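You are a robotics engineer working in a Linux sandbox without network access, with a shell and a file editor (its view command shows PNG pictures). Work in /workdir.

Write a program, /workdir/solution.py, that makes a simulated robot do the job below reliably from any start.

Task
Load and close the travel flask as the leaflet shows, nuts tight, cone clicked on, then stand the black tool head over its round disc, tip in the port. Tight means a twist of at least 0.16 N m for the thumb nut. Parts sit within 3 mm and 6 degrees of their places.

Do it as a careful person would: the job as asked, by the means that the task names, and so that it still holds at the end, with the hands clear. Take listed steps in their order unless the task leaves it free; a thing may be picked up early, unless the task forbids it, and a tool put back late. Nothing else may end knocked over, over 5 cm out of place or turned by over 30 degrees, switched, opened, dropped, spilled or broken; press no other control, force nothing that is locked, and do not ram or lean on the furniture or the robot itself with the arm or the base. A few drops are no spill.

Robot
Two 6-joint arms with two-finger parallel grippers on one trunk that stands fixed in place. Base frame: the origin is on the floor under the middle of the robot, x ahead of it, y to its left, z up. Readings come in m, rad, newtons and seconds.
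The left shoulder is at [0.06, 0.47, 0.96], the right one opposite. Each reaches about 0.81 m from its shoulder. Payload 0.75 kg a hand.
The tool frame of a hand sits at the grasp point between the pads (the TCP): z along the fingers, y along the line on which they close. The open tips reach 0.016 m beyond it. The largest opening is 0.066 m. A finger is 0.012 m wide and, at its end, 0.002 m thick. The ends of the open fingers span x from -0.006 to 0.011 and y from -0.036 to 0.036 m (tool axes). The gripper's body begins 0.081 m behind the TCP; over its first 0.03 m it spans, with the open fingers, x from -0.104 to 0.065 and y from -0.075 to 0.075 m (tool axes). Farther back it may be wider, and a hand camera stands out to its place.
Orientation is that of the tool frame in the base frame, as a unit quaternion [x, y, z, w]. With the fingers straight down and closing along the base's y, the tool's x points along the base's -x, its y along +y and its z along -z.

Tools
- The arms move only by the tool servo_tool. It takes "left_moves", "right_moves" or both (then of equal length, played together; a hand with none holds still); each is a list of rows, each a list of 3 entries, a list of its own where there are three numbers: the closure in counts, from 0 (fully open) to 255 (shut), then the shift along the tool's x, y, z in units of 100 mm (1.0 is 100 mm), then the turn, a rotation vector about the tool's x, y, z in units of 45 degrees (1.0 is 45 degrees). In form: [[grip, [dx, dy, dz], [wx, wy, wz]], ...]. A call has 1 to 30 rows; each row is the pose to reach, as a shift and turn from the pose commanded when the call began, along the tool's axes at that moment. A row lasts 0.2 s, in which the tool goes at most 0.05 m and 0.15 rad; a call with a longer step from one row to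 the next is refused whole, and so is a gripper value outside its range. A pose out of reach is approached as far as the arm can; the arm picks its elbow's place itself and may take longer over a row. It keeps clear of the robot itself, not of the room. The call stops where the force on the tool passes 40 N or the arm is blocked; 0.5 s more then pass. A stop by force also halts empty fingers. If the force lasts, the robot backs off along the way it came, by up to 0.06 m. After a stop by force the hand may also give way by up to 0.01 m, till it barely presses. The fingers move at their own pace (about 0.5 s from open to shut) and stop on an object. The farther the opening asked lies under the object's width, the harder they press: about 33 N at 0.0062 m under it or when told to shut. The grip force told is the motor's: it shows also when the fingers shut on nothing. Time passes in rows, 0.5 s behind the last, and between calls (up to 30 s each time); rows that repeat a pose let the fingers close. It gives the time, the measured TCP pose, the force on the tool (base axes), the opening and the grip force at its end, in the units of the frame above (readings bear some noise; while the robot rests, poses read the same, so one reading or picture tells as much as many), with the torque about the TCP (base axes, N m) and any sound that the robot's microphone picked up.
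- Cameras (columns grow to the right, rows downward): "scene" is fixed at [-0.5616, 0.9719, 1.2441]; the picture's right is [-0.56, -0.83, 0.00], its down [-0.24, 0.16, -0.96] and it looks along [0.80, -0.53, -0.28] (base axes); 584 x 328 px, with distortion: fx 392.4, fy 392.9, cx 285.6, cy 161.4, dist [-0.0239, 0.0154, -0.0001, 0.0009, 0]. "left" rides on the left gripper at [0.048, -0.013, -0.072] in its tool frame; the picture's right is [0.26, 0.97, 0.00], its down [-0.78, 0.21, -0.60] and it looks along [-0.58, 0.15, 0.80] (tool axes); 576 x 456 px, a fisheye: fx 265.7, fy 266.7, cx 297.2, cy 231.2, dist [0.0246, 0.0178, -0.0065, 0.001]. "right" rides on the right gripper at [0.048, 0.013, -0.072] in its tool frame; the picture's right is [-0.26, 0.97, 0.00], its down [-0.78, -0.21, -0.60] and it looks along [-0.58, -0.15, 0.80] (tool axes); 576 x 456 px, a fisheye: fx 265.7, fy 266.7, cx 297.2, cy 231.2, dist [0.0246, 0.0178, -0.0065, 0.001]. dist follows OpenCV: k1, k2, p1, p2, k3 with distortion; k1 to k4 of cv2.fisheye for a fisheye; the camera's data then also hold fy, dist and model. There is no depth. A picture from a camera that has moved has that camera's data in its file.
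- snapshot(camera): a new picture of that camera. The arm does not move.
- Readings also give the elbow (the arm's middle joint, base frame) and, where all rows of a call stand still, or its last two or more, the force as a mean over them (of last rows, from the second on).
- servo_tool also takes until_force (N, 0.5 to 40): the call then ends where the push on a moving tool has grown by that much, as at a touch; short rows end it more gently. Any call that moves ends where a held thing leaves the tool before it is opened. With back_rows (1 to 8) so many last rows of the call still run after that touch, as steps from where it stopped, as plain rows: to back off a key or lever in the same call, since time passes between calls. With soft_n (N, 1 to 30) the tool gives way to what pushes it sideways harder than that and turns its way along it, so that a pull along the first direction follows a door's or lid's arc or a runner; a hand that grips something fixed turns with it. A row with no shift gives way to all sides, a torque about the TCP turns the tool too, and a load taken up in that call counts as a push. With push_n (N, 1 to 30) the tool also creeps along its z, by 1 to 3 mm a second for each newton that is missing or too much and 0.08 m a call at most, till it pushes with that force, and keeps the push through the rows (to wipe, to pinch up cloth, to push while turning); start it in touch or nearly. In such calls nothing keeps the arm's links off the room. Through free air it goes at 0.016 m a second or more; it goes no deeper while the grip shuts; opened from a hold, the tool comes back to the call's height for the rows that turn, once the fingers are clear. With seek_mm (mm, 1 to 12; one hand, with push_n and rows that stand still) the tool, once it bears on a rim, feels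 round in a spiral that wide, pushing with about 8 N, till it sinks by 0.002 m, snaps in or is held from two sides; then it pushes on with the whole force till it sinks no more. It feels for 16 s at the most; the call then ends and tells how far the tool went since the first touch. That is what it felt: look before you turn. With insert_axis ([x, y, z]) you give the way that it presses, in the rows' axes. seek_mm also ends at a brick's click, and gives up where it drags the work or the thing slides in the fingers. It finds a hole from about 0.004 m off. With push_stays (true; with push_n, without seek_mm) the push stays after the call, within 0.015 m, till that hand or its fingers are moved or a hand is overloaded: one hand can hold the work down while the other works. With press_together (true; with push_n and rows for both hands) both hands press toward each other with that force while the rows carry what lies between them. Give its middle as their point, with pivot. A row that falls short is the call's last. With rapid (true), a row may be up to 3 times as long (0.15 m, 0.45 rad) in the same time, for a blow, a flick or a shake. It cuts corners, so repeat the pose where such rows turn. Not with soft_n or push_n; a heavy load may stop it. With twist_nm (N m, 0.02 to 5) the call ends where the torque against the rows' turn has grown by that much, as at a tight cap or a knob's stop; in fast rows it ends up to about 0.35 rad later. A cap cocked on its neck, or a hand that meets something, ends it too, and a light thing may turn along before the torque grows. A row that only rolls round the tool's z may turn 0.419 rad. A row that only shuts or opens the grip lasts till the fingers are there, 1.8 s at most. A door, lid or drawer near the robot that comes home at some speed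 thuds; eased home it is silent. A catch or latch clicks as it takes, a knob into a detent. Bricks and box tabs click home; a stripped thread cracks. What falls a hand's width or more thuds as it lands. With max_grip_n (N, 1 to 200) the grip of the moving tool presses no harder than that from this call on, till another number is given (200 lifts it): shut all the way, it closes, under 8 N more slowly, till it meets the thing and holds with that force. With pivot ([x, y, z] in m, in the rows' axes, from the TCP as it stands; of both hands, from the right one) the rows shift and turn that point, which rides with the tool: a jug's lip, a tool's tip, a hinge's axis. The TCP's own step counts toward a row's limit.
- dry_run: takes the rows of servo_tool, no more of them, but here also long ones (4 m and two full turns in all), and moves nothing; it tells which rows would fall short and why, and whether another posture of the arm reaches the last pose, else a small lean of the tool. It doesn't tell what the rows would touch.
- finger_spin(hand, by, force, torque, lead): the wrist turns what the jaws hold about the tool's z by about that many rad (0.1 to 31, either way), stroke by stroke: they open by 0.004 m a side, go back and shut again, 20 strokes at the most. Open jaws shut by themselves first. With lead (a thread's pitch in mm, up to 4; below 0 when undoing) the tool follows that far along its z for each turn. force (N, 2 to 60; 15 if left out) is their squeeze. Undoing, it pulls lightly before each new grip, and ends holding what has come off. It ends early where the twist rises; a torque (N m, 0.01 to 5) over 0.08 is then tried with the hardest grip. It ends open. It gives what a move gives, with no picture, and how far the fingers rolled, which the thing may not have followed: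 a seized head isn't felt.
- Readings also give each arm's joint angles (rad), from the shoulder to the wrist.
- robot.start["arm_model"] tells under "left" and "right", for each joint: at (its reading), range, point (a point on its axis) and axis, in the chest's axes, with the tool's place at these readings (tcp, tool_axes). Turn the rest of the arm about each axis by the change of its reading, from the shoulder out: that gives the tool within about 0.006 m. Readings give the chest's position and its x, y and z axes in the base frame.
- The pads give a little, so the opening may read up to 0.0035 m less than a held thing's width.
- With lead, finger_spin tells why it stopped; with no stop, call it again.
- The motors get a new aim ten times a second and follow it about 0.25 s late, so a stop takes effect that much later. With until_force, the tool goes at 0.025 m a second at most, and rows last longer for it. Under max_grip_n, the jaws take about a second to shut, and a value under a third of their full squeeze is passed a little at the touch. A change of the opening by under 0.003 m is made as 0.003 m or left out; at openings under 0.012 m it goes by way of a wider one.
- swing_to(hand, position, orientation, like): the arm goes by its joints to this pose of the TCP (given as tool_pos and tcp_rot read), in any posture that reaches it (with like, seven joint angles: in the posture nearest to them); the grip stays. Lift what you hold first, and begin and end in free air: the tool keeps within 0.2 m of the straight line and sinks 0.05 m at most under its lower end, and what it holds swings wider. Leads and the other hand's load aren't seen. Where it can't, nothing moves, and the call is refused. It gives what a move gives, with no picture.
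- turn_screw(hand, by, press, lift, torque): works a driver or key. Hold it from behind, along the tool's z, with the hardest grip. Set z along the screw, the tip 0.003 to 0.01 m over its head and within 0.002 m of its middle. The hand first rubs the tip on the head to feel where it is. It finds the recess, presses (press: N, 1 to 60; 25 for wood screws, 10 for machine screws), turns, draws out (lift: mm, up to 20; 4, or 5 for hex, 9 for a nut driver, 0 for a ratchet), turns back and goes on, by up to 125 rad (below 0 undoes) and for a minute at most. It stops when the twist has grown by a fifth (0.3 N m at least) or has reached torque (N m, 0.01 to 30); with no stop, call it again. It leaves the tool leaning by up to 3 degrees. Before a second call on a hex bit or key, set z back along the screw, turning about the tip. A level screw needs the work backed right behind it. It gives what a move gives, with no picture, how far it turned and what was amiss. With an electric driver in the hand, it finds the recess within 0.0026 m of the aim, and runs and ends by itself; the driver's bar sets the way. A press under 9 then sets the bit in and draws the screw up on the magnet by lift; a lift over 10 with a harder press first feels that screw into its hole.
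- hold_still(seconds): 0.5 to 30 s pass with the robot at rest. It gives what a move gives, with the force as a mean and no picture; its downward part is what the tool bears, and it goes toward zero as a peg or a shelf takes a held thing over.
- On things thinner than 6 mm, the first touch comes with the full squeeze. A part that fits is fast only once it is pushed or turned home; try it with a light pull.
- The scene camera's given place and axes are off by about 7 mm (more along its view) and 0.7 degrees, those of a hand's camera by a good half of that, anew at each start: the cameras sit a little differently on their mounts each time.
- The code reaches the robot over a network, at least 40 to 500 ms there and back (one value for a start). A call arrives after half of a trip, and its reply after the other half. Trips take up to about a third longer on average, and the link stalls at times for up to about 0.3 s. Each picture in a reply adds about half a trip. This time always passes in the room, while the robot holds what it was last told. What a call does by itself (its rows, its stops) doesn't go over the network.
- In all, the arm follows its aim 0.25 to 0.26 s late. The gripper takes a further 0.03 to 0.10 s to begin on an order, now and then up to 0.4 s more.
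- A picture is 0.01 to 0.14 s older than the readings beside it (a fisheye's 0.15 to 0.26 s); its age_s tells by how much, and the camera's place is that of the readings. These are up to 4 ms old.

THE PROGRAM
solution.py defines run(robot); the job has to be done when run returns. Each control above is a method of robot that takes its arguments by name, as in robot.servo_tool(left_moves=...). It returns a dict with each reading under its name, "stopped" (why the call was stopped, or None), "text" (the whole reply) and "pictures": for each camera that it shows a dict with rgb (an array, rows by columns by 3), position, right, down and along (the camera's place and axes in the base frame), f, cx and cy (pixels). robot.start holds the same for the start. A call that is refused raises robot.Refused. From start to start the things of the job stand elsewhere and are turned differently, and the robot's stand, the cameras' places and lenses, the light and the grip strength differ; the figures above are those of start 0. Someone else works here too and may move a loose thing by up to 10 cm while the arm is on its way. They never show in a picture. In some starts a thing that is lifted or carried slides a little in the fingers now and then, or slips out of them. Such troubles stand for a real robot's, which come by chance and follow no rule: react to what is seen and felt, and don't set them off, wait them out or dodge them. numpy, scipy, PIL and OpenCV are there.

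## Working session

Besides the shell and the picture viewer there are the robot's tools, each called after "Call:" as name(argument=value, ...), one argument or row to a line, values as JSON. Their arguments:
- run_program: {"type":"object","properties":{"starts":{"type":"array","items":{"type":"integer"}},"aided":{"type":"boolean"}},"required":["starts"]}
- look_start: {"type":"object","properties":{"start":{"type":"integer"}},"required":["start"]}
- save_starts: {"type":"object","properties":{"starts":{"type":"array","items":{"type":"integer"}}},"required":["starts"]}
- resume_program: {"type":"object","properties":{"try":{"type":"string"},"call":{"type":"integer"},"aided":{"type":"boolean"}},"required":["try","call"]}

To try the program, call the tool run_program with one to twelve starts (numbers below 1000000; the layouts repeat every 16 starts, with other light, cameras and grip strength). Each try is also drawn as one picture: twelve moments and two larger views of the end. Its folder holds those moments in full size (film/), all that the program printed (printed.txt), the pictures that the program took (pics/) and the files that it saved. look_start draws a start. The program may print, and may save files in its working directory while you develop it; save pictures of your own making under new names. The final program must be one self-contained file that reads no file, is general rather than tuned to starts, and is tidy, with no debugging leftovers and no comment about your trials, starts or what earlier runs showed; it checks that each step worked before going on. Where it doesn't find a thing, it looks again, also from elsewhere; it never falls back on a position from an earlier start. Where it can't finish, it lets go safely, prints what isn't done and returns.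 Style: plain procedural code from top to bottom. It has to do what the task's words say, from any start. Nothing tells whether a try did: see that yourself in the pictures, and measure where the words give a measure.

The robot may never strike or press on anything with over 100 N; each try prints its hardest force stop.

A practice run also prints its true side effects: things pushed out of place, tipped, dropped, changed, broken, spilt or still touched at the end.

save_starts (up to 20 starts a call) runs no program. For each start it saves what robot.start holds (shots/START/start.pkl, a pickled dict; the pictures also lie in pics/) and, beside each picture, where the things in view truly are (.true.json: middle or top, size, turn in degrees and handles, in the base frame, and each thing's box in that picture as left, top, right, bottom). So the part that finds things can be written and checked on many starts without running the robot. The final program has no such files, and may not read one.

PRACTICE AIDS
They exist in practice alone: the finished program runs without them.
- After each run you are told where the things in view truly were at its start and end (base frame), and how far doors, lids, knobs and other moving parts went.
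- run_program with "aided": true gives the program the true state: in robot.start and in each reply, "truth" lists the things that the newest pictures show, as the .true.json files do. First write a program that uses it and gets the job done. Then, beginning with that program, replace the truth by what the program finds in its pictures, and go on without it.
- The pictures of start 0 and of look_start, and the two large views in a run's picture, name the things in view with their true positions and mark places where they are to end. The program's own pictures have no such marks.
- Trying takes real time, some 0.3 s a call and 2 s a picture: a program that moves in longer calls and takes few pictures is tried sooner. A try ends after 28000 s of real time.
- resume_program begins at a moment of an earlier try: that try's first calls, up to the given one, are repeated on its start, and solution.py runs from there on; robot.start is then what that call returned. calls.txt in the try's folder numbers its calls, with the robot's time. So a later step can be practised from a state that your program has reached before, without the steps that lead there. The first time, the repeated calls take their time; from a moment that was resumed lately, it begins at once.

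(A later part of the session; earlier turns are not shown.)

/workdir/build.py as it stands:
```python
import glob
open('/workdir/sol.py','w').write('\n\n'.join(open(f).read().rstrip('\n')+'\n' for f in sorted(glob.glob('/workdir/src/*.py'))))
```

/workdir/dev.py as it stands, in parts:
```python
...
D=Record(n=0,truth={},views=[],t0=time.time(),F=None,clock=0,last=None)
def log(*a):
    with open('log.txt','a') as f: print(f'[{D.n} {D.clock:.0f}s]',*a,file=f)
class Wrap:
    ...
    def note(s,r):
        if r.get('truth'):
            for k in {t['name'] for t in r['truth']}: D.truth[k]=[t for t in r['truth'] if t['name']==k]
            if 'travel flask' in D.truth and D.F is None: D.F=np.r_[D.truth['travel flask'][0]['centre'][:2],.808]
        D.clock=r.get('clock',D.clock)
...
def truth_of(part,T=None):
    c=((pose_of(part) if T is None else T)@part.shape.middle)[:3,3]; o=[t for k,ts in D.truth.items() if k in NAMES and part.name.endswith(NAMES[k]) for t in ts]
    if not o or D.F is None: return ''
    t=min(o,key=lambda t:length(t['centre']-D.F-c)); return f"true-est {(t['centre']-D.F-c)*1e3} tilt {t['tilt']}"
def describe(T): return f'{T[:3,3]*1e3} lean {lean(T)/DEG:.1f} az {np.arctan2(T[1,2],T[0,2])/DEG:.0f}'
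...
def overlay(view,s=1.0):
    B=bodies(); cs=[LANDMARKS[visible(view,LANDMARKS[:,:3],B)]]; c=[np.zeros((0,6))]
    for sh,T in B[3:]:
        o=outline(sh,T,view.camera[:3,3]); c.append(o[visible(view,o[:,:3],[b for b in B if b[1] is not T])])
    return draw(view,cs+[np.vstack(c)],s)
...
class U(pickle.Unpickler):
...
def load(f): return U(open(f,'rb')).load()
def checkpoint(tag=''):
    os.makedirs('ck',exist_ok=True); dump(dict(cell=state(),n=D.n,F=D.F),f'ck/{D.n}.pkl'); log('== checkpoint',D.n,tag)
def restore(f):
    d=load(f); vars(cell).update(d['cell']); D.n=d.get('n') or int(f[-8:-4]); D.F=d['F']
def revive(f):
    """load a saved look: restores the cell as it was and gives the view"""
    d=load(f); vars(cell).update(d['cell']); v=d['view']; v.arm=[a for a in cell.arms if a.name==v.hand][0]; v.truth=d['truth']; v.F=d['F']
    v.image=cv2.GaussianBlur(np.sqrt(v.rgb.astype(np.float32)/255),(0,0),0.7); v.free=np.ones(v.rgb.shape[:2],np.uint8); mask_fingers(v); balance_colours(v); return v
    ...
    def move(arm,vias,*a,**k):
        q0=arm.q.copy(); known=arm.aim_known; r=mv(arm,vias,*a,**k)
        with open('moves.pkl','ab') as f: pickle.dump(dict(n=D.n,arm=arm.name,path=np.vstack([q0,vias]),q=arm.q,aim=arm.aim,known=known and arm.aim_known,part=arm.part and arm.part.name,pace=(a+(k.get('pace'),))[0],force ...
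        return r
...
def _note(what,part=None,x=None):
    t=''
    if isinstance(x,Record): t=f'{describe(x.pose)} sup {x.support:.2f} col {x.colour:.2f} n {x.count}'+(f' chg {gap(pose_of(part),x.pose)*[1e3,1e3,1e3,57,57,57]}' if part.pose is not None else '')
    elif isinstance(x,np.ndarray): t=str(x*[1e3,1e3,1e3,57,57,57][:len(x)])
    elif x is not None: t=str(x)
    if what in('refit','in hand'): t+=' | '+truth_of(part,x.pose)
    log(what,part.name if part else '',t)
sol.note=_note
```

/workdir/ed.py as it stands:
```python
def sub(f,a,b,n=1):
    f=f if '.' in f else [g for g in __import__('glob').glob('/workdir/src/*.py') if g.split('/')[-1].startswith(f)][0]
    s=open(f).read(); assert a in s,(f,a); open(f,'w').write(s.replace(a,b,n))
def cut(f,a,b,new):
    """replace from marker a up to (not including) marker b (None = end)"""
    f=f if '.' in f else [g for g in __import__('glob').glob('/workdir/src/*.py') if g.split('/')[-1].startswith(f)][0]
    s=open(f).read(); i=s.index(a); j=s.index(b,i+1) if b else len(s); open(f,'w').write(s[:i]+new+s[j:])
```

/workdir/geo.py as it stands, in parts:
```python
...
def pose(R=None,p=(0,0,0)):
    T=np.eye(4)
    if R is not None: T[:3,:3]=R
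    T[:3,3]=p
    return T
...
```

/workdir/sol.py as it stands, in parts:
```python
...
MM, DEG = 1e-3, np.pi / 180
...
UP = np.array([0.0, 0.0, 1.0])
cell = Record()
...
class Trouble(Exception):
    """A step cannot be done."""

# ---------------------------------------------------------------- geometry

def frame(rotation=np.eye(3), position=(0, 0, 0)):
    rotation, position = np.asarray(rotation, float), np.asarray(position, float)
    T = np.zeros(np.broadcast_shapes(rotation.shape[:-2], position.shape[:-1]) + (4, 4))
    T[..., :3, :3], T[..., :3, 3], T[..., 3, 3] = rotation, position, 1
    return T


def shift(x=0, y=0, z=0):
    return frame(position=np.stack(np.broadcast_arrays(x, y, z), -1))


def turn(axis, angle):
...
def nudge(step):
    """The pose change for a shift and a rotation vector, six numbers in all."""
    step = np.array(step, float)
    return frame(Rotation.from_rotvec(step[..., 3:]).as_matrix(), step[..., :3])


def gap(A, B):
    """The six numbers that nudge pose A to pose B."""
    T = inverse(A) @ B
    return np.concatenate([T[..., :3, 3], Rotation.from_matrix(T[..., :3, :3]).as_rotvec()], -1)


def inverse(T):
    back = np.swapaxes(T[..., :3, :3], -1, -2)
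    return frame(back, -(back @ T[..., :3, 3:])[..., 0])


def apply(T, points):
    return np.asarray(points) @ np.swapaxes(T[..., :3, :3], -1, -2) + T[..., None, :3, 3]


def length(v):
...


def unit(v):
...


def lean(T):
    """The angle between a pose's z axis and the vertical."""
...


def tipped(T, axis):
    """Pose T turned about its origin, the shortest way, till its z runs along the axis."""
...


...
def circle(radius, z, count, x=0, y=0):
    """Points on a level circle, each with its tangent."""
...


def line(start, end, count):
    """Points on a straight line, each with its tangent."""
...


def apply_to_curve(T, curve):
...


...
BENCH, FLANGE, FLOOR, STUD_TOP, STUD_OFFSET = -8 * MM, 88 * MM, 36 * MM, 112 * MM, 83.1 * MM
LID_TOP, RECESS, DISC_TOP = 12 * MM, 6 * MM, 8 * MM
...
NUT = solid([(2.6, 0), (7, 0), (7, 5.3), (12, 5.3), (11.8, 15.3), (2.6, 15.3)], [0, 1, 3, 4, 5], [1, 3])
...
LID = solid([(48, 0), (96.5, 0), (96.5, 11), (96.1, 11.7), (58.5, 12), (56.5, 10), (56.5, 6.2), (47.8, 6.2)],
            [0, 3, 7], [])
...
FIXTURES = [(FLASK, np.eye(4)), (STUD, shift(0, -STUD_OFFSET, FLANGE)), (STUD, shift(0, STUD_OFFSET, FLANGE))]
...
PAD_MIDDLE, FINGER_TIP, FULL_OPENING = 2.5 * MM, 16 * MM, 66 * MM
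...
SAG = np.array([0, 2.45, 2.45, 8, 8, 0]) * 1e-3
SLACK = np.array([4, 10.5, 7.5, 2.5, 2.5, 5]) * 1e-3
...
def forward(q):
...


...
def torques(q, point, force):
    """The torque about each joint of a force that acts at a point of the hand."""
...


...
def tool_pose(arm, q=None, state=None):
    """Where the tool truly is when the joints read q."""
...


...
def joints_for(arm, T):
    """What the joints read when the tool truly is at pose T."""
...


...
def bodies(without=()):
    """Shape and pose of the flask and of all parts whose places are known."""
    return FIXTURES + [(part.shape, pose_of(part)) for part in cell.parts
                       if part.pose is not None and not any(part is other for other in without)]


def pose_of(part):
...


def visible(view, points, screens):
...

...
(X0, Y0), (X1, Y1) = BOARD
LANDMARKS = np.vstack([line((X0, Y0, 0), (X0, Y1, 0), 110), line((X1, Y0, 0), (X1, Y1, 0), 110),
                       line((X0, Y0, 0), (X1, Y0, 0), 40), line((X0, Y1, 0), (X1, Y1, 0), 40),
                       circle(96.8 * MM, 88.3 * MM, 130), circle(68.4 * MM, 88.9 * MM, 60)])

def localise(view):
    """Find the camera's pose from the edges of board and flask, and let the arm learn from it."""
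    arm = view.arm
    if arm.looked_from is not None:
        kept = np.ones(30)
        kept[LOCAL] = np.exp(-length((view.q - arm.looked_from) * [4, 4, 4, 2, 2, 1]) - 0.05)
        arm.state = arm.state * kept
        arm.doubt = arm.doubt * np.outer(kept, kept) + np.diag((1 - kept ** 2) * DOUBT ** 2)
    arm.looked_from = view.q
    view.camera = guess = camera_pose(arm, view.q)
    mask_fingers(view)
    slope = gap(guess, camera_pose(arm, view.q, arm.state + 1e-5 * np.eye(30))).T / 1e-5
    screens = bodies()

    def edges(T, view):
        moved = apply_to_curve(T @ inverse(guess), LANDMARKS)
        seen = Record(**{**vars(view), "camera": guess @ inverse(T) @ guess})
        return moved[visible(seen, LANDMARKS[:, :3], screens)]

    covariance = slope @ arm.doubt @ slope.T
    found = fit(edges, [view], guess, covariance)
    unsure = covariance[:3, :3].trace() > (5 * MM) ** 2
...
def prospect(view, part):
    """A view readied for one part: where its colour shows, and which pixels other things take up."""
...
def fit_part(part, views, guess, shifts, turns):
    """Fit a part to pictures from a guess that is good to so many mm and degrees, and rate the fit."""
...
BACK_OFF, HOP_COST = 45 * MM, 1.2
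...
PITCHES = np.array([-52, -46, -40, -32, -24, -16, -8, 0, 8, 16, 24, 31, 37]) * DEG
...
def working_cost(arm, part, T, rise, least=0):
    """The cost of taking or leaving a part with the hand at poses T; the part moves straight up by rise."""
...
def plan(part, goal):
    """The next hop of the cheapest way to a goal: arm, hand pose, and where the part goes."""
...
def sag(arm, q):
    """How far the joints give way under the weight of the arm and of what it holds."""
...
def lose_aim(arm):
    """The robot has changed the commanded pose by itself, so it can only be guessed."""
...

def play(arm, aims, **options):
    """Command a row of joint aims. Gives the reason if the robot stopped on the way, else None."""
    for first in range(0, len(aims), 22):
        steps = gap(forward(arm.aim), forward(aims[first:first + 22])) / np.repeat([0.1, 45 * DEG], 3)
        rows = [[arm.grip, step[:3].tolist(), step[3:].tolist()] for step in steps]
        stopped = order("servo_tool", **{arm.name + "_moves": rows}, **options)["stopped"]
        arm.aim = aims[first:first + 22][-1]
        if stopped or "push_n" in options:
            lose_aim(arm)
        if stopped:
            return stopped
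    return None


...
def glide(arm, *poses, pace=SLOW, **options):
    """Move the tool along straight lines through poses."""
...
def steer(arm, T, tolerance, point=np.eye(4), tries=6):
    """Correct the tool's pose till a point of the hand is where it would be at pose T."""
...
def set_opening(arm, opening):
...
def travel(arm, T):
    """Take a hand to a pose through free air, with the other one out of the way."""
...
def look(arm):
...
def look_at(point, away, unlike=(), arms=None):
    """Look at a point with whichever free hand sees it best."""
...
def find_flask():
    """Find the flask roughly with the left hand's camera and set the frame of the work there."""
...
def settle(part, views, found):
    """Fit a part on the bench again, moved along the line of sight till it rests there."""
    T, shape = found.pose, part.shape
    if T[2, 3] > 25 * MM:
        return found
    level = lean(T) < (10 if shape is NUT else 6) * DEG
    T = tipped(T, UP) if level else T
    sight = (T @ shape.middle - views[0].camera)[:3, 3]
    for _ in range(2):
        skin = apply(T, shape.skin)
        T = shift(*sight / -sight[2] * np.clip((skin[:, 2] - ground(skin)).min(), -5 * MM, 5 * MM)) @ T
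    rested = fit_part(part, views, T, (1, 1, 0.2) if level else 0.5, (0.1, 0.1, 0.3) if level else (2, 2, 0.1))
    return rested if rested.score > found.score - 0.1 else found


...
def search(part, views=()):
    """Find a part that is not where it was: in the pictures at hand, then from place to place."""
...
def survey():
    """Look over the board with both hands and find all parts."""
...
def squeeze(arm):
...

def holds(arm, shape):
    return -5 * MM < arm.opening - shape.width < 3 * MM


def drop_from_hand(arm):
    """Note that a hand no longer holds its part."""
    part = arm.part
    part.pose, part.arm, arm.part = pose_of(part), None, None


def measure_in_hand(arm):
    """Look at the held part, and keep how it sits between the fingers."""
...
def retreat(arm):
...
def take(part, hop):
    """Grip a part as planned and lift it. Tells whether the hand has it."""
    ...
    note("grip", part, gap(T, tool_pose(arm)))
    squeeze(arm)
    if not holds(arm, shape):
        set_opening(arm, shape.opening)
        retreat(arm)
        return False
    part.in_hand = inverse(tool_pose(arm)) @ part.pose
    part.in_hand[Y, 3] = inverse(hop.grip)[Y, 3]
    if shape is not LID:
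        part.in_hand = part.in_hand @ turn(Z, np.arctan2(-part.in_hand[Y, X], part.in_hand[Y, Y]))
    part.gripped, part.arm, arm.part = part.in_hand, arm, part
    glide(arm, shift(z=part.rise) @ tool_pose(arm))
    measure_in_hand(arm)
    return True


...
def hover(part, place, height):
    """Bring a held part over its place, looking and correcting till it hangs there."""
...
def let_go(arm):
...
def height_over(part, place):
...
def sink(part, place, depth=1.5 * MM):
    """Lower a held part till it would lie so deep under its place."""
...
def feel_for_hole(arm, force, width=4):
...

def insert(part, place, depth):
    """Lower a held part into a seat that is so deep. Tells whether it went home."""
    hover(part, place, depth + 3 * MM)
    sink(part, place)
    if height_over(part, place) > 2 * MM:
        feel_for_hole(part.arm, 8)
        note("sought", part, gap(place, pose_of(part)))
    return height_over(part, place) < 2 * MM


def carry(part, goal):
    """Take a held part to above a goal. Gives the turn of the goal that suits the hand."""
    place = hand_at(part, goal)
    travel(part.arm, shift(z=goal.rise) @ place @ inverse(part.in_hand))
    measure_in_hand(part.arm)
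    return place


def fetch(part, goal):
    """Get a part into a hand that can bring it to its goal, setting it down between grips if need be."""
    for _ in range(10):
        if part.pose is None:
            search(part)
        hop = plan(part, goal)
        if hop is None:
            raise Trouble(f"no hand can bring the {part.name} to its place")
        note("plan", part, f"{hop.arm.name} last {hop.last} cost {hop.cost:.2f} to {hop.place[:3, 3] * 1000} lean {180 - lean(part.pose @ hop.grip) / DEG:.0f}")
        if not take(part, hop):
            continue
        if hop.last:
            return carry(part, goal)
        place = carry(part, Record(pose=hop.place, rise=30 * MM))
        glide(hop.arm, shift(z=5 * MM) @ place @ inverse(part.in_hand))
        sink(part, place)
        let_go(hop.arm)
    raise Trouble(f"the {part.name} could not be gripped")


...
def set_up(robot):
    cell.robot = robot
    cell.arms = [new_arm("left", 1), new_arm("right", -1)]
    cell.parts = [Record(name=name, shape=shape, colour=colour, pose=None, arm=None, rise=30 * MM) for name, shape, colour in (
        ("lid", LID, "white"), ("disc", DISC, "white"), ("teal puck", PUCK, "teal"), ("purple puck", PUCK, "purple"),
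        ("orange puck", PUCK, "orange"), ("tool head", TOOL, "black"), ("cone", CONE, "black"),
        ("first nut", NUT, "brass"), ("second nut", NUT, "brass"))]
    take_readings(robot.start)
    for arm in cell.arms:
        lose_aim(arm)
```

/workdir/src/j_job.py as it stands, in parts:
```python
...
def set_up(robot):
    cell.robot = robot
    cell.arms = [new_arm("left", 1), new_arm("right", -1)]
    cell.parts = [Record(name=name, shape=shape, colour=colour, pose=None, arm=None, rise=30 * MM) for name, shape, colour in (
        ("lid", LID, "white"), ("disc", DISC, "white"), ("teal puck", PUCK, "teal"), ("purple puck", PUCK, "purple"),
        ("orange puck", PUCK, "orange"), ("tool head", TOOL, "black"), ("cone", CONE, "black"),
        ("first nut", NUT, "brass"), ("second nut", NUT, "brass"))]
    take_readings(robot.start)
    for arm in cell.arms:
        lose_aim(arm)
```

```bash
cd /workdir
cat t7.py; python3 - <<'EOF'
from ed import *
# flask pose as its own thing
sub('d','''    return FIXTURES + [(part.shape, pose_of(part)) for part in cell.parts
                       if part.pose is not None and not any(part is other for other in without)]''',
'''    return [(shape, cell.flask @ T) for shape, T in FIXTURES] + [
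        (part.shape, pose_of(part)) for part in cell.parts
        if part.pose is not None and not any(part is other for other in without)]''')
cut('d','LANDMARKS = np.vstack','def localise','''BOARD_EDGES = np.vstack([line((X0, Y0, 0), (X0, Y1, 0), 110), line((X1, Y0, 0), (X1, Y1, 0), 110),
                         line((X0, Y0, 0), (X1, Y0, 0), 40), line((X0, Y1, 0), (X1, Y1, 0), 40)])
FLASK_RIMS = np.vstack([circle(96.8 * MM, 88.3 * MM, 130), circle(68.4 * MM, 88.9 * MM, 60)])


def landmarks():
    """The edges by which the hands find their places; the flask's only while it is sure to stand still."""
    return np.vstack([BOARD_EDGES, apply_to_curve(cell.flask, FLASK_RIMS)]) if cell.flask_still else BOARD_EDGES


''')
sub('d','    screens = bodies()\n','    screens, marks = bodies(), landmarks()\n')
sub('d','apply_to_curve(T @ inverse(guess), LANDMARKS)','apply_to_curve(T @ inverse(guess), marks)')
sub('d','visible(seen, LANDMARKS[:, :3], screens)','visible(seen, marks[:, :3], screens)')
sub('j','    cell.robot = robot\n','    cell.robot, cell.flask, cell.flask_still = robot, np.eye(4), True\n')
sub('j','arm=None, rise=30 * MM)','arm=None, rise=30 * MM, seated=False)')
sub('dev.py','cs=[LANDMARKS[visible(view,LANDMARKS[:,:3],B)]]','LM=landmarks(); cs=[LM[visible(view,LM[:,:3],B)]]')
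sub('dev.py',"def restore(f):\n    d=load(f); vars(cell).update(d['cell']);","def upgrade():\n    for k,x in dict(flask=np.eye(4),flask_still=True).items(): vars(cell).setdefault(k,x)\n    for p in cell.parts:\n        for k,x in dict(seated=False).items(): vars(p).setdefault(k,x)\ndef restore(f):\n    d=load(f); vars(cell).update(d['cell']); upgrade();")
sub('dev.py',"d=load(f); vars(cell).update(d['cell']); v=d['view']","d=load(f); vars(cell).update(d['cell']); upgrade(); v=d['view']")
# settle
sub('h','level = lean(T) < (10 if shape is NUT else 6) * DEG','level = lean(T) < (10 if shape is NUT else 7) * DEG')
sub('h','(1, 1, 0.2) if level else 0.5, (0.1, 0.1, 0.3) if level else (2, 2, 0.1))','(1, 1, 0.5) if level else 0.5, (0.05, 0.05, 0.3) if level else (2, 2, 0.1))')
sub('h','found.score - 0.1 else found','found.score - (0.25 if level else 0.1) else found')
sub('i','''    if shape is not LID:
''','''    if shape is not LID:
        part.in_hand = tipped(part.in_hand, unit(part.in_hand[:3, Z] * [1, 0, 1]))
''')
EOF
```

```text
from t6 import *
import sys
def setup(s):
    tr=json.load(open(f'shots/{s}/pics/000_left.true.json'))['things']; F=np.r_[[t for t in tr if t['name']=='travel flask'][0]['centre'][:2],.808]
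    cell.arms=[new_arm('left',1),new_arm('right',-1)]; mkparts()
    for a in cell.arms: a.base=frame(position=a.shoulder-F)
    P=truthposes(tr,F)
    for p in cell.parts:
        k=[i for i,x in enumerate(P) if x[0]==p.name]
        if not k: print('missing',p.name); continue
        n,T,tl=P.pop(k[0]); p.rise=.03
        if tl>5 and n!='tool head':
            c=(T@p.shape.middle)[:3,3]; e=np.array([c[0]-.11,-.11-c[0],-.38-c[1]]); az=[0,np.pi,-np.pi/2][e.argmax()]
            T=shift(*c)@turn(Z,az)@turn(Y,tl*DEG)@inverse(p.shape.middle)
        p.pose=T
    return F
def goals():
    ring=lambda a:Record(pose=shift(RING_OFFSET*np.cos(a*DEG),RING_OFFSET*np.sin(a*DEG),FLOOR),rise=.06,weight=2,grip_costs=0)
    g=lambda *p,**k:Record(pose=shift(*p),**{**dict(rise=.03,weight=2,grip_costs=0),**k})
    P={p.name:p for p in cell.parts}; nuts=cell.parts[-2:]
    return [(P['teal puck'],ring(240)),(P['purple puck'],ring(120)),(P['orange puck'],ring(0)),(P['lid'],g(0,0,FLANGE)),(nuts[0],g(0,-STUD_OFFSET,.102,weight=4)),(nuts[1],g(0,STUD_OFFSET,.102,weight=4)),(P['disc'],g(0,0,.0955)),(P['cone'],g(0,0,.1045)),(P['tool head'],g(0,0,.0865,rise=.055,weight=.5))]
if __name__=='__main__':
  for s in (0,1,2,4,5,7,8,10,14):
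    F=setup(s); print('layout',s,F[:2]); t=time.time()
    for p,g in goals():
        if p.pose is None: continue
        o=p.name[:4]
        for k in range(4):
            h=plan(p,g)
            if h is None: o+=' NOPLAN'; break
            T=p.pose@h.grip; pitch=np.arctan2(h.grip[2,0],-h.grip[2,2])/DEG
            o+=f' {h.arm.name[0]}{pitch:.0f}({h.cost:.1f})'+('' if h.last else '>%.0f,%.0f'%tuple((h.place@p.shape.middle)[:2,3]*1e3)); p.pose=h.place
            if h.last: break
        p.pose=g.pose; print(o,end=' |')
    print(round(time.time()-t))
```

```bash
cd /workdir && python3 - <<'EOF'
from ed import *
sub('a','''# ---------------------------------------------------------------- geometry''','''class Lost(Exception):
    """A part has slipped out of the fingers."""


# ---------------------------------------------------------------- geometry''')
sub('g','''            lose_aim(arm)
        if stopped:
''','''            lose_aim(arm)
        if arm.part and not holds(arm, arm.part.shape):
            raise Lost
        if stopped:
''')
sub('g','''def play(arm''','''def holds(arm, shape):
    return -5 * MM < arm.opening - shape.width < 3 * MM


def play(arm''')
cut('i','def holds','def drop_from_hand','')
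cut('i','def insert','def carry','''def insert(part, place, depth):
    """Lower a held part into a seat that is so deep. Tells whether it went home."""
    for attempt in range(4):
        hover(part, place, depth + 3 * MM)
        sink(part, place)
        if height_over(part, place) > 2.5 * MM and attempt:
            feel_for_hole(part.arm, 6)
            note("sought", part, gap(place, pose_of(part)))
        if height_over(part, place) < 2.5 * MM:
            return True
    return False


''')
cut('i','def fetch',None,'''def set_down(part, spot):
    """Put a held part down on the board."""
    place = carry(part, Record(pose=spot, rise=30 * MM))
    glide(part.arm, shift(z=5 * MM) @ place @ inverse(part.in_hand))
    sink(part, place)
    let_go(part.arm)


def fetch(part, goal):
    """Get a part into a hand that can bring it to its goal, setting it down between grips if need be."""
    for _ in range(10):
        if part.pose is None:
            search(part)
        hop = plan(part, goal)
        if hop is None:
            raise Trouble(f"no hand can bring the {part.name} to its place")
        note("plan", part, f"{hop.arm.name} last {hop.last} cost {hop.cost:.2f} to {hop.place[:3, 3] * 1000} lean {180 - lean(part.pose @ hop.grip) / DEG:.0f}")
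        if not take(part, hop):
            continue
        if hop.last:
            return carry(part, goal)
        set_down(part, hop.place)
    raise Trouble(f"the {part.name} could not be gripped")
''')
open('src/j_nuts.py','w').write('''# ---------------------------------------------------------------- screwing and pressing

ROLL = np.eye(6)[5]
SEATED_TWIST, TIGHT_TWIST = 0.1, 0.18


def plan_stroke(nut):
    """The best clockwise stroke round a nut: arm, the hand's pose on the nut at its start, and its angle."""
    step, best = 5 * DEG, None
    for arm in cell.arms:
        for pitch, grip in zip(PITCHES, NUT.grips):
            grips = turn(Z, -step * np.arange(144)) @ grip
            fine = np.isfinite(working_cost(arm, nut, nut.pose @ grips, 0))
            fine[1:] &= abs(np.diff(joints_for(arm, nut.pose @ grips), axis=0)).max(1) < 3 * step
            edges = np.flatnonzero(np.diff(np.r_[0, fine, 0]))
            for first, end in edges.reshape(-1, 2):
                angle = (end - first - 4) * step
                worth = angle / (0.25 + abs(pitch)) - 0.1 * (pitch < 0)
                if angle > 30 * DEG and (best is None or worth > best.worth):
                    best = Record(arm=arm, grip=grips[first + 2], angle=angle, upright=pitch == 0, worth=worth)
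    if best is None:
        raise Trouble(f"no hand can turn the {nut.name}")
    return best


def twist(nut, stroke, angle, step, **options):
    """Turn the hand clockwise about a nut, so far a row. Tells whether the robot stopped it."""
    arm = stroke.arm
    if stroke.upright:
        angles = np.r_[np.linspace(0, angle, int(abs(angle) / step) + 2)[1:], angle, angle]
        return play(arm, arm.aim + ROLL * angles[:, None], **options)
    tool = tool_pose(arm)
    axis = shift(*apply(tool, apply(inverse(tool) @ nut.pose, [[0, 0, 10 * MM]]) * [1, 0, 1])[0])
    way = axis @ turn(Z, np.linspace(0, -angle, 20)[1:]) @ inverse(axis) @ tool
    return move(arm, joints_for(arm, way), step / 9, **options)


def grip_nut(nut, stroke, look_first):
    """Open the fingers, go back to the start of the stroke and grip the nut again."""
    arm = stroke.arm
    set_opening(arm, NUT.opening + 6 * MM)
    start = nut.pose @ stroke.grip
    turned = (np.arctan2(start[1, 1], start[0, 1]) - np.arctan2(*tool_pose(arm)[1::-1, 1]) + 0.2) % (2 * np.pi) - 0.2
    move(arm, joints_for(arm, nut.pose @ turn(Z, np.linspace(-turned, 0, 20)[1:]) @ stroke.grip))
    if look_first:
        found = fit_part(nut, [prospect(look(arm), nut)], nut.pose, (2.5, 2.5, 2), 0.05)
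        note("refit", nut, found)
        if found.support > 0.4:
            nut.pose = shift(*found.pose[:2, 3], nut.pose[2, 3])
    steer(arm, nut.pose @ stroke.grip, 1.2 * MM, tries=2)
    squeeze(arm)
    if not holds(arm, NUT):
        raise Trouble(f"the {nut.name} is not between the fingers")


def screw_down(nut):
    """Turn a nut that sits on its stud till the wrist feels it tight."""
    nut.pose = shift(*nut.pose[:2, 3], FLANGE + LID_TOP + 0.7 * MM)
    stroke = plan_stroke(nut)
    note("stroke", nut, f"{stroke.arm.name} {stroke.angle / DEG:.0f} lean {180 - lean(stroke.grip) / DEG:.0f}")
    travel(stroke.arm, nut.pose @ stroke.grip @ shift(z=-BACK_OFF))
    glide(stroke.arm, nut.pose @ stroke.grip)
    cell.flask_still, tight = False, False
    for count in range(int(9 * 2 * np.pi / stroke.angle) + 3):
        grip_nut(nut, stroke, stroke.upright or count % 3 == 0)
        stopped = twist(nut, stroke, stroke.angle, 0.105, twist_nm=SEATED_TWIST)
        note("twisted", nut, stopped)
        if stopped:
            grip_nut(nut, stroke, True)
            tight = twist(nut, stroke, 0.5, 0.02, twist_nm=TIGHT_TWIST)
            note("twisted", nut, tight)
        if tight:
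            twist(nut, stroke, 0.15, 0.02)
            note("twisted", nut, "extra")
            break
    set_opening(stroke.arm, NUT.opening + 6 * MM)
    retreat(stroke.arm)
    if not tight:
        raise Trouble(f"the {nut.name} does not get tight")


def press(arm, force):
    """Push straight down with the finger tips, with about so many newtons, and ease off again."""
    tips = (forward(arm.q) @ shift(PAD_MIDDLE, 0, FINGER_TIP))[:3, 3]
    push = SAG * torques(arm.q, tips, -force * UP)
    rest = arm.q - sag(arm, arm.q)
    aims = rest + (push + SLACK * np.clip(push / 0.002, -1, 1)) * np.minimum(np.arange(1, 19) / 15, 1)[:, None]
    play(arm, aims)
    note("pressed", None, f"{arm.force} {tool_pose(arm)[:3, 3] * 1000}")
    play(arm, np.linspace(arm.aim, rest, 6))
''')
import os
os.rename('src/j_job.py','src/k_job.py')
open('src/k_job.py','a').write('''

def new_goal(pose, rise, depth, weight=2, grip_costs=0):
    """A part's place, the height from which it is lowered there, and how deep its seat is."""
    return Record(pose=pose, rise=rise, depth=depth, weight=weight, grip_costs=grip_costs)


def sits_in(part, place, view):
    """Whether a picture shows a part in its place."""
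    found = fit_part(part, [prospect(view, part)], place, 1.5, (2, 2, 0.1))
    note("refit", part, found)
    off = gap(place @ part.shape.middle, found.pose @ part.shape.middle)
    fine = found.support > 0.4 and length(off[:3]) < 3 * MM and length(off[3:5]) < 6 * DEG
    if fine:
        part.pose = frame(place[:3, :3], (*(found.pose @ part.shape.middle)[:2, 3], place[2, 3]))
    return fine


def recover(part):
    """Get the hand out of the way after a part has slipped from it, and find the part."""
    arm = part.arm
    drop_from_hand(arm)
    set_opening(arm, part.shape.opening)
    retreat(arm)
    search(part, [look(arm)])


def put_in(part, goal):
    """Bring a part to its place, till a picture shows it there."""
    for _ in range(6):
        try:
            place = fetch(part, goal)
            arm = part.arm
            insert(part, place, goal.depth)
            let_go(arm)
            view = look(arm)
            if sits_in(part, place, view):
                part.seated = True
                return arm
            search(part, [view])
        except Lost:
            recover(part)
    raise Trouble(f"the {part.name} does not go into its place")


def follow_flask(lid):
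    """Find the flask again by its lid, since it may have slid on the board."""
    view = look_at((cell.flask @ shift(z=FLANGE))[:3, 3], 0.11)
    found = fit_part(lid, [prospect(view, lid)], lid.pose, (3, 3, 0.5), (0.1, 0.1, 3))
    note("refit", lid, found)
    change = gap(lid.pose, found.pose) * [1, 1, 0, 0, 0, 1]
    if found.support > 0.4 and length(change * [1, 1, 0, 0, 0, STUD_OFFSET]) > 1.5 * MM:
        slide = lid.pose @ nudge(change) @ inverse(lid.pose)
        cell.flask = slide @ cell.flask
        for part in cell.parts:
            if part.seated and part.shape is not NUT:
                part.pose = slide @ part.pose
    cell.flask_still = True
''')
EOF
cat > exp.py <<'EOF'
from dev import *
def run(robot):
    set_up(robot); find_flask(); survey(); checkpoint('survey')
    lid,disc,teal,purple,orange,tool,cone,*nuts=cell.parts
    for p in cell.parts: log(p.name,p.pose is not None and describe(p.pose)+truth_of(p))
    put_in(lid,new_goal(shift(z=FLANGE),40*MM,26*MM)); checkpoint('lid')
    put_in(nuts[0],new_goal(shift(0,-STUD_OFFSET,106*MM),26*MM,6*MM,4,(PITCHES!=0)*3)); checkpoint('nut on')
    screw_down(nuts[0]); checkpoint('tight')
    follow_flask(lid)
EOF
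python3 - <<'EOF'
from ed import *
sub('dev.py',"    log(what,part.name if part else '',t)","""    if what=='twisted':
        a=[a for a in cell.arms if not a.parked][0]; t=t[:18]+f' tz {D.last.get(a.name+"_ft_torque")} F {a.force} w {a.opening} at {tool_pose(a)[:3,3]*1e3}'
        if D.truth.get('thumb nut'):
            cell.robot.r.snapshot and cell.robot.snapshot(camera=a.name); n=min(D.truth['thumb nut'],key=lambda t:length(t['centre']-D.F-part.pose[:3,3])); f=D.truth['travel flask'][0]; t+=f" nut {(n['centre']-D.F)*1e3} {n['yaw']} flask {(f['centre']-D.F)[:2]*1e3} {f['yaw']}"
    log(what,part.name if part else '',t)""")
EOF
python3 build.py && python3 -c "import sol"
```

```text
(no output)
```

Call:
run_program(
  starts=[2],
  aided=true,
)

```text
start 2: the program ran to its end; ended at 657 s after 289 calls; force stops 0; side effects: none; picture: runs/020_start2/film.png
truly, at the start (base frame, m): orange mini puck middle [0.515, -0.26, 0.83], turned -90.0 degrees; purple mini puck middle [0.582, -0.218, 0.83], turned 81.0 degrees; teal mini puck middle [0.406, -0.282, 0.83], turned 167.0 degrees; small ring lid middle [0.515, 0.305, 0.814], turned -90.0 degrees; small round disc middle [0.56, -0.105, 0.818], turned -90.0 degrees; tool head middle [0.705, -0.104, 0.825], turned 147.0 degrees; thumb nut middle [0.413, -0.157, 0.815], turned -52.0 degrees; thumb nut middle [0.467, -0.197, 0.815], turned -90.0 degrees; port cone middle [0.447, -0.075, 0.821], turned -90.0 degrees; travel flask middle [0.515, 0.08, 0.864], turned -90.0 degrees; flask board middle [0.515, 0.055, 0.808], turned -90.0 degrees; x-ray lamp middle [0.663, -0.4, 0.885], turned -90.0 degrees; right shutter lamp middle [0.649, -0.476, 0.885], turned -90.0 degrees; left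 shutter lamp middle [0.702, -0.323, 0.885], turned -90.0 degrees; left mirror knob middle [0.79, -0.338, 1.039], turned to 0.0 degrees (shut -150.0, open 150.0)
truly, at the end (base frame, m): orange mini puck middle [0.515, -0.26, 0.83], turned -90.0 degrees; purple mini puck middle [0.582, -0.218, 0.83], turned 81.0 degrees; teal mini puck middle [0.406, -0.282, 0.83], turned 167.0 degrees; small ring lid middle [0.514, 0.077, 0.902], turned -91.0 degrees; small round disc middle [0.56, -0.105, 0.818], turned -90.0 degrees; tool head middle [0.705, -0.104, 0.825], turned 147.0 degrees; thumb nut middle [0.513, -0.005, 0.915], turned 114.0 degrees; thumb nut middle [0.467, -0.197, 0.815], turned -90.0 degrees; port cone middle [0.447, -0.075, 0.821], turned -90.0 degrees; travel flask middle [0.515, 0.078, 0.864], turned -91.0 degrees; flask board middle [0.515, 0.055, 0.808], turned -90.0 degrees; flask leaflet middle [0.532, 0.642, 0.933], turned -94.0 degrees; scan button middle [0.838, 0.0, 0.863], slid to -0.0 (shut 0.0, open 0.003); right shutter button middle [0.838, 0.09, 0.863], slid to -0.0 (shut 0.0, open 0.003); white sample pin middle [0.69, 0.333, 0.831], turned -90.0 degrees; red sample pin middle [0.71, 0.319, 0.831], turned -90.0 degrees
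truly, parts that move: left mirror knob turns from -150 (shut) to 150 (open) degrees: 0 at the start, 0 to 0 on the way, 0 at the end; x-ray off button slides from 0 (shut) to 3 (open) mm: -0 at the start, -0 to -0 on the way, -0 at the end; x-ray start button slides from 0 (shut) to 3 (open) mm: -0 at the start, -0 to -0 on the way, -0 at the end; right shutter button slides from 0 (shut) to 3 (open) mm: -0 at the start, -0 to -0 on the way, -0 at the end; scan button slides from 0 (shut) to 3 (open) mm: -0 at the start, -0 to -0 on the way, -0 at the end; voltage dial turns from 0 (shut) to 270 (open) degrees: 270 at the start, 270 to 270 on the way, 270 at the end; table top drawer slides from 0 (shut) to 340 (open) mm: 0 at the start, 0 to 0 on the way, 0 at the end; left shutter button slides from 0 (shut) to 3 (open) mm: -0 at the start, -0 to -0 on the way, -0 at the end
calls 289 clock 656.7 cpu 20
```

```bash
cd /workdir && ./L 90 "" 210
```

```text
37 == checkpoint 37 survey
37 lid [0.1 224.9 -0.3] lean 0.2 az -62true-est [-0.2 0.1 0.3] tilt 0
37 disc [44.9 -184.9 0. ] lean 0.5 az -170true-est [0.2 -0.1 0.1] tilt 0
37 teal puck [-108.9 -361.1 0.7] lean 0.6 az 171true-est [0.1 -0.9 -0.8] tilt 0
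37 purple puck [66.9 -297.6 0.7] lean 0.9 az 171true-est [0.5 -0.4 -0.7] tilt 0
37 orange puck [-0.4 -339.6 0.8] lean 0.1 az 107true-est [0.4 -0.4 -0.9] tilt 0
37 tool head [187.5 -275. -1.1] lean 82.2 az 89true-est [0.5 -0.6 5.4] tilt 83
37 cone [-68.2 -154.2 0.4] lean 0.5 az -112true-est [0.2 -0.7 -1.3] tilt 0
37 first nut [-101.9 -233.3 -0.1] lean 9.5 az -95true-est [0.1 -2.4 -0.5] tilt 0
37 second nut [-48.1 -276.5 0.5] lean 0.8 az 169true-est [0.2 -0.5 -1.2] tilt 0
37 plan lid left last True cost 0.83 to [0. 0. 88.] lean 0
44 refit lid [-0.1 225.5 0.1] lean 0.0 az 159 sup 0.76 col 0.90 n 206 chg [-0.3 0.5 0.4 -0.2 -0.1 0. ] | true-est [0.1 -0.5 -0.1] tilt 0
47 refit lid [-0.2 225.7 0.2] lean 0.0 az 168 sup 0.74 col 0.85 n 169 chg [-0.1 0.2 0.1 0. -0. 0.1] | true-est [0.2 -0.7 -0.2] tilt 0
48 grip lid [0.7 -0.5 0.3 0.2 0.2 0.2]
52 in hand lid [-2.5 226.9 27.7] lean 0.1 az -46 sup 0.80 col 0.52 n 135 chg [-1.2 0.8 -0.3 0. -0.2 0.1] | true-est [0.5 -0.8 0.3] tilt 0
55 in hand lid [-2.4 -1.5 125.5] lean 0.5 az -80 sup 0.71 col 0.59 n 136 chg [0.1 0.1 -0.1 0.2 -0.2 0.1] | true-est [0.4 0.5 -0.5] tilt 1
58 in hand lid [-1.2 0.4 114.4] lean 0.3 az -73 sup 0.75 col 0.64 n 136 chg [0. 0. -0. 0. -0.1 -0.1] | true-est [0.2 0.6 -0.4] tilt 1
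58 hover lid [-1.2 0.4]
61 in hand lid [-0.9 0.1 116.7] lean 0.2 az -101 sup 0.75 col 0.62 n 136 chg [0. 0. -0. 0. -0. 0.1] | true-est [0.9 0.9 -0.7] tilt 1
61 hover lid [-0.9 0.1]
63 sunk lid [0.1 -1.3 0.2 -0.2 -0.1 0.1]
63 force lid [2.6 -2.8 5.5]
67 refit lid [0.5 -0.5 88.2] lean 0.3 az 159 sup 0.84 col 0.84 n 190 chg [0.4 0.8 -0. 0.1 -0.2 -0.1] | true-est [0.5 -0.5 -0.2] tilt 0
67 == checkpoint 67 lid
67 plan first nut right last True cost 4.47 to [0. -83.1 106. ] lean 22
74 refit first nut [-102.5 -236.1 -0. ] lean 0.0 az 158 sup 0.59 col 0.95 n 65 chg [-0.6 -2.8 0.5 -9.4 0.8 -0.6] | true-est [0.5 -0.9 -0.6] tilt 0
74 plan first nut right last True cost 4.65 to [0. -83.1 106. ] lean 31
78 refit first nut [-102.7 -236.7 -0.5] lean 0.0 az 32 sup 0.59 col 0.93 n 65 chg [-0.2 -0.5 -0.5 0. 0. 0. ] | true-est [0.7 -0.3 -0.1] tilt 0
81 refit first nut [-102.6 -237. -0.1] lean 0.0 az 56 sup 0.57 col 0.90 n 65 chg [0.2 -0.3 0.4 -0. 0. 0. ] | true-est [0.6 0. -0.6] tilt 0
84 grip first nut [-1.3 -0.2 2.4 0.1 0.5 -0.1]
88 in hand first nut [-104.5 -238.6 26.6] lean 3.0 az 25 sup 0.61 col 0.88 n 56 chg [-0.8 -0.7 0. -0.2 2.2 -0. ] | true-est [1.1 -0.6 0.7] tilt 1
93 in hand first nut [0.1 -85.1 133.5] lean 0.3 az 97 sup 0.60 col 0.35 n 53 chg [0.4 0.9 1.2 0.1 -0.5 0. ] | true-est [-0.1 0.1 -0.2] tilt 2
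96 in hand first nut [0.8 -82.8 114.2] lean 2.1 az -160 sup 0.59 col 0.32 n 52 chg [-0.5 -0. -0.4 0.1 1.9 0. ] | true-est [0.5 -0.1 0.1] tilt 1
96 hover first nut [0.8 0.3]
97 sunk first nut [0. 0.1 0.1 0.2 0.3 0.2]
97 force first nut [-8.4 -9. -1.3]
101 refit first nut [-0.6 -83.2 106.6] lean 1.1 az -118 sup 0.70 col 0.29 n 61 chg [0.5 -0.4 0.5 -0.8 0.6 -0.2] | true-est [0.7 0.3 -2.2] tilt 0
101 == checkpoint 101 nut on
101 stroke first nut right 90 lean 40
108 refit first nut [-0.2 -83.2 105.7] lean 0.0 az 162 sup 0.57 col 0.30 n 74 chg [0.5 0.1 5. -0. -0. 0. ] | true-est [0.2 0.2 -1.3] tilt 0
111 twisted first nut tz [0.12, -0.08, 0.14] F [-6.3 -11. -2.1] w 0.0225 at [-7.2 -82.5 121.2] nut [0. -83. 112.] 55.0 flask [0. 0.] -90.0
116 twisted first nut tz [0.16, 0.03, 0.11] F [-5.8 -11.1 -2.2] w 0.0225 at [-7.8 -82.6 124.2] nut [0. -83. 112.] -35.0 flask [0. 0.] -90.0
121 twisted first nut tz [0.15, 0.13, 0.12] F [-5.9 -11. -0.8] w 0.0225 at [-7.8 -82.7 123.7] nut [0. -83. 112.] -123.0 flask [0. 0.] -90.0
125 refit first nut [-0.4 -83. 105. ] lean 0.0 az 114 sup 0.58 col 0.99 n 74 chg [-0.2 0.1 4.3 -0. -0. 0. ] | true-est [0.4 0. -0.7] tilt 0
128 twisted first nut tz [0.1, 0.11, 0.07] F [-5.3 -10. -0.5] w 0.0225 at [-8.1 -82.9 122.9] nut [0. -83. 111.] 148.0 flask [0. 0.] -90.0
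133 twisted first nut tz [0.17, 0.06, 0.12] F [-6.8 -12.4 -0.6] w 0.0225 at [-6.5 -82.8 122.7] nut [0. -84. 111.] 58.0 flask [0. -1.] -90.0
140 twisted first nut tz [0.13, 0.14, 0.11] F [-6.8 -11.7 -2.2] w 0.0225 at [-7.7 -83. 121.7] nut [0. -84. 111.] -32.0 flask [0. -1.] -90.0
144 refit first nut [-0.5 -81.9 103.9] lean 0.0 az -165 sup 0.59 col 0.99 n 74 chg [-0.1 1.1 3.2 0. -0. -0. ] | true-est [0.5 -2.1 -0.6] tilt 0
149 twisted first nut tz [0.28, -0.01, 0.1] F [-6.2 -11.7 -2.4] w 0.0225 at [-5.4 -83. 123.9] nut [0. -84. 111.] -122.0 flask [0. -1.] -90.0
154 twisted first nut tz [0.12, 0.07, 0.12] F [-7.1 -12.6 -0.7] w 0.0225 at [-6.4 -83.1 123.4] nut [-1. -84. 111.] 148.0 flask [0. -1.] -90.0
159 twisted first nut tz [0.24, 0.01, 0.13] F [-6. -11.4 -0.9] w 0.0225 at [-6. -83.3 123.7] nut [-1. -84. 110.] 58.0 flask [0. -1.] -90.0
163 refit first nut [-1. -83.6 103.9] lean 0.0 az 158 sup 0.58 col 0.99 n 74 chg [-0.5 -1.7 3.2 -0. -0. 0. ] | true-est [-0. -0.4 -1.6] tilt 0
168 twisted first nut tz [0.16, -0.14, 0.06] F [-6.9 -11.8 0.1] w 0.0225 at [-8.2 -83.2 120.2] nut [-1. -84. 110.] -32.0 flask [0. -1.] -90.0
173 twisted first nut tz [0.05, 0.13, 0.11] F [-7.2 -11.8 -0.1] w 0.0225 at [-8.1 -83.6 123.4] nut [-1. -84. 110.] -122.0 flask [0. -1.] -91.0
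178 twisted first nut tz [0.23, -0.01, 0.1] F [-7.1 -12.1 -1.4] w 0.0225 at [-7.1 -83.5 123.8] nut [-1. -84. 110.] 148.0 flask [0. -1.] -91.0
182 refit first nut [-1.2 -84. 103.4] lean 0.0 az 164 sup 0.61 col 0.99 n 74 chg [-0.3 -0.4 2.7 -0. -0. 0. ] | true-est [0.2 0. -1.1] tilt 0
185 twisted first nut tz [0.13, -0.15, 0.03] F [-6.8 -11.9 -2.4] w 0.0225 at [-7.7 -83.4 123.5] nut [-1. -84. 110.] 58.0 flask [0. -1.] -91.0
190 twisted first nut tz [0.15, -0.08, 0.1] F [-6.7 -11.8 -1.8] w 0.0225 at [-8.4 -83.4 123.4] nut [-1. -84. 109.] -32.0 flask [0. -1.] -91.0
195 twisted first nut tz [0.19, 0.04, 0.16] F [-6.3 -11.6 -0.6] w 0.0225 at [-7.7 -83.5 123.4] nut [-1. -84. 109.] -122.0 flask [0. -1.] -91.0
199 refit first nut [-1.3 -84.3 102.9] lean 0.0 az 112 sup 0.59 col 0.99 n 74 chg [-0. -0.3 2.2 -0. -0. 0. ] | true-est [0.3 0.3 -1.5] tilt 0
202 twisted first nut tz [0.02, 0.2, 0.07] F [-4.1 -6.7 -0.5] w 0.0225 at [-7.8 -83.9 123.2] nut [-1. -84. 109.] 148.0 flask [0. -1.] -91.0
207 twisted first nut tz [0.2, 0.06, 0.1] F [-7.9 -13.1 -1.3] w 0.0225 at [-9.1 -83.8 123.5] nut [-1. -84. 109.] 58.0 flask [0. -1.] -91.0
213 twisted first nut tz [0.16, 0.03, 0.13] F [-9. -13.9 -1.9] w 0.0225 at [-8. -83.7 122.9] nut [-1. -84. 109.] -32.0 flask [0. -1.] -91.0
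217 refit first nut [-1.4 -84.8 102.2] lean 0.0 az 144 sup 0.59 col 0.99 n 72 chg [-0.1 -0.5 1.5 -0. -0. 0. ] | true-est [0.4 0.8 -0.9] tilt 0
220 twisted first nut tz [0.12, 0.09, 0.08] F [-7.8 -12.5 -0.3] w 0.0225 at [-8.6 -83.6 123.7] nut [-1. -84. 108.] -122.0 flask [0. -1.] -91.0
225 twisted first nut tz [0.21, 0.05, 0.1] F [-7.9 -12.8 -1.3] w 0.0225 at [-9.2 -83.8 123.6] nut [-1. -84. 108.] 148.0 flask [0. -1.] -91.0
230 twisted first nut tz [0.1, 0.06, 0.11] F [-5.7 -10.9 -1. ] w 0.0225 at [-9.1 -84. 123.4] nut [-1. -85. 108.] 59.0 flask [0. -2.] -91.0
234 refit first nut [-1.6 -85.1 101.9] lean 0.0 az 172 sup 0.58 col 0.98 n 74 chg [-0.2 -0.3 1.2 -0. -0. 0. ] | true-est [0.6 0.1 -1.5] tilt 0
237 twisted first nut tz [0.21, 0.05, 0.09] F [-7.6 -12.2 -0.9] w 0.0225 at [-9.1 -84. 123.2] nut [-1. -85. 108.] -31.0 flask [0. -2.] -91.0
242 twisted first nut tz [0.12, 0.07, 0.12] F [-8.1 -12.6 -0.3] w 0.0225 at [-9.4 -84. 123.6] nut [-1. -85. 108.] -122.0 flask [0. -2.] -91.0
247 twisted first nut tz [0.19, 0.11, 0.11] F [-7.7 -12.8 -0. ] w 0.0225 at [-8.6 -84.3 123.4] nut [-1. -85. 107.] 148.0 flask [0. -2.] -91.0
251 refit first nut [-1.9 -85.6 101.3] lean 0.0 az -131 sup 0.63 col 0.98 n 72 chg [-0.3 -0.5 0.6 0. -0. 0. ] | true-est [0.9 0.6 -1.9] tilt 0
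254 ! servo_tool stopped in row 4 (right hand): the torque grew by the amount asked; the commanded pose is now the measured one | stopped in row 4 (right hand): the torque grew by the amount asked; the commande
255 twisted first nut stopped in row 4 ( tz [0.09, -0.2, -0.23] F [-7.1 -3.9 -3.8] w 0.0225 at [-3.2 -91.4 123.4] nut [-1. -85. 107.] 136.0 flask [0. -2.] -91.0
259 refit first nut [-1.8 -85.9 101.3] lean 0.0 az 125 sup 0.59 col 0.98 n 74 chg [0.1 -0.3 0.6 -0. -0. 0. ] | true-est [0.8 0.9 -1.9] tilt 0
263 twisted first nut tz [-0.01, 0.18, 0.15] F [9.4 7.1 0.9] w 0.0225 at [-4.3 -89.2 121.8] nut [-2. -85. 107.] 121.0 flask [0. -2.] -91.0
269 ! servo_tool stopped in row 3 (right hand): the torque grew by the amount asked; the commanded pose is now the measured one | stopped in row 3 (right hand): the torque grew by the amount asked; the commande
270 twisted first nut stopped in row 3 ( tz [0.02, -0.2, -0.19] F [-7.8 -4.5 0.8] w 0.0225 at [-3. -91.2 122.5] nut [-2. -85. 107.] 115.0 flask [0. -2.] -91.0
274 refit first nut [-2.2 -85.6 101.2] lean 0.0 az 174 sup 0.65 col 0.98 n 74 chg [-0.4 0.2 0.5 -0. -0. -0. ] | true-est [0.2 0.6 -1.9] tilt 0
278 ! servo_tool stopped in row 4 (right hand): the torque grew by the amount asked; the commanded pose is now the measured one | stopped in row 4 (right hand): the torque grew by the amount asked; the commande
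279 twisted first nut stopped in row 4 ( tz [0.16, -0.16, -0.13] F [-10. -6.5 0.2] w 0.0225 at [-2.4 -91.9 122.2] nut [-2. -85. 107.] 115.0 flask [0. -2.] -91.0
281 twisted first nut extra tz [0.05, -0.04, 0.21] F [10.9 7.4 1.2] w 0.0225 at [-2.9 -90.6 121.8] nut [-2. -85. 107.] 114.0 flask [0. -2.] -91.0
283 == checkpoint 283 tight
289 refit lid [-1.1 -2.1 88. ] lean 0.0 az 42 sup 0.85 col 0.88 n 239 chg [-1.6 -1.6 -0. -0. 0. -0.8] | true-est [0.1 -0.9 0. ] tilt 0
```

```bash
cd /workdir
cat > exp.py <<'EOF'
from dev import *
def run(robot):
    restore('/workdir/runs/020_start2/ck/283.pkl'); cell.robot=robot
    lid,disc,teal,purple,orange,tool,cone,*nuts=cell.parts
    follow_flask(lid)
    put_in(disc,new_goal(shift(*lid.pose[:2,3],FLANGE+RECESS),35*MM,6*MM)); checkpoint('disc')
    goal=new_goal(disc.pose@shift(z=DISC_TOP),30*MM,12*MM)
    place=fetch(cone,goal); arm=cone.arm; hover(cone,place,15*MM); checkpoint('cone hover')
    sink(cone,place); measure_in_hand(arm); checkpoint('cone sunk')
    let_go(arm); v=look(arm); sits_in(cone,place,v); log(D.truth['port cone'],D.truth['small round disc']); checkpoint('cone on')
EOF
```

```text
(no output)
```

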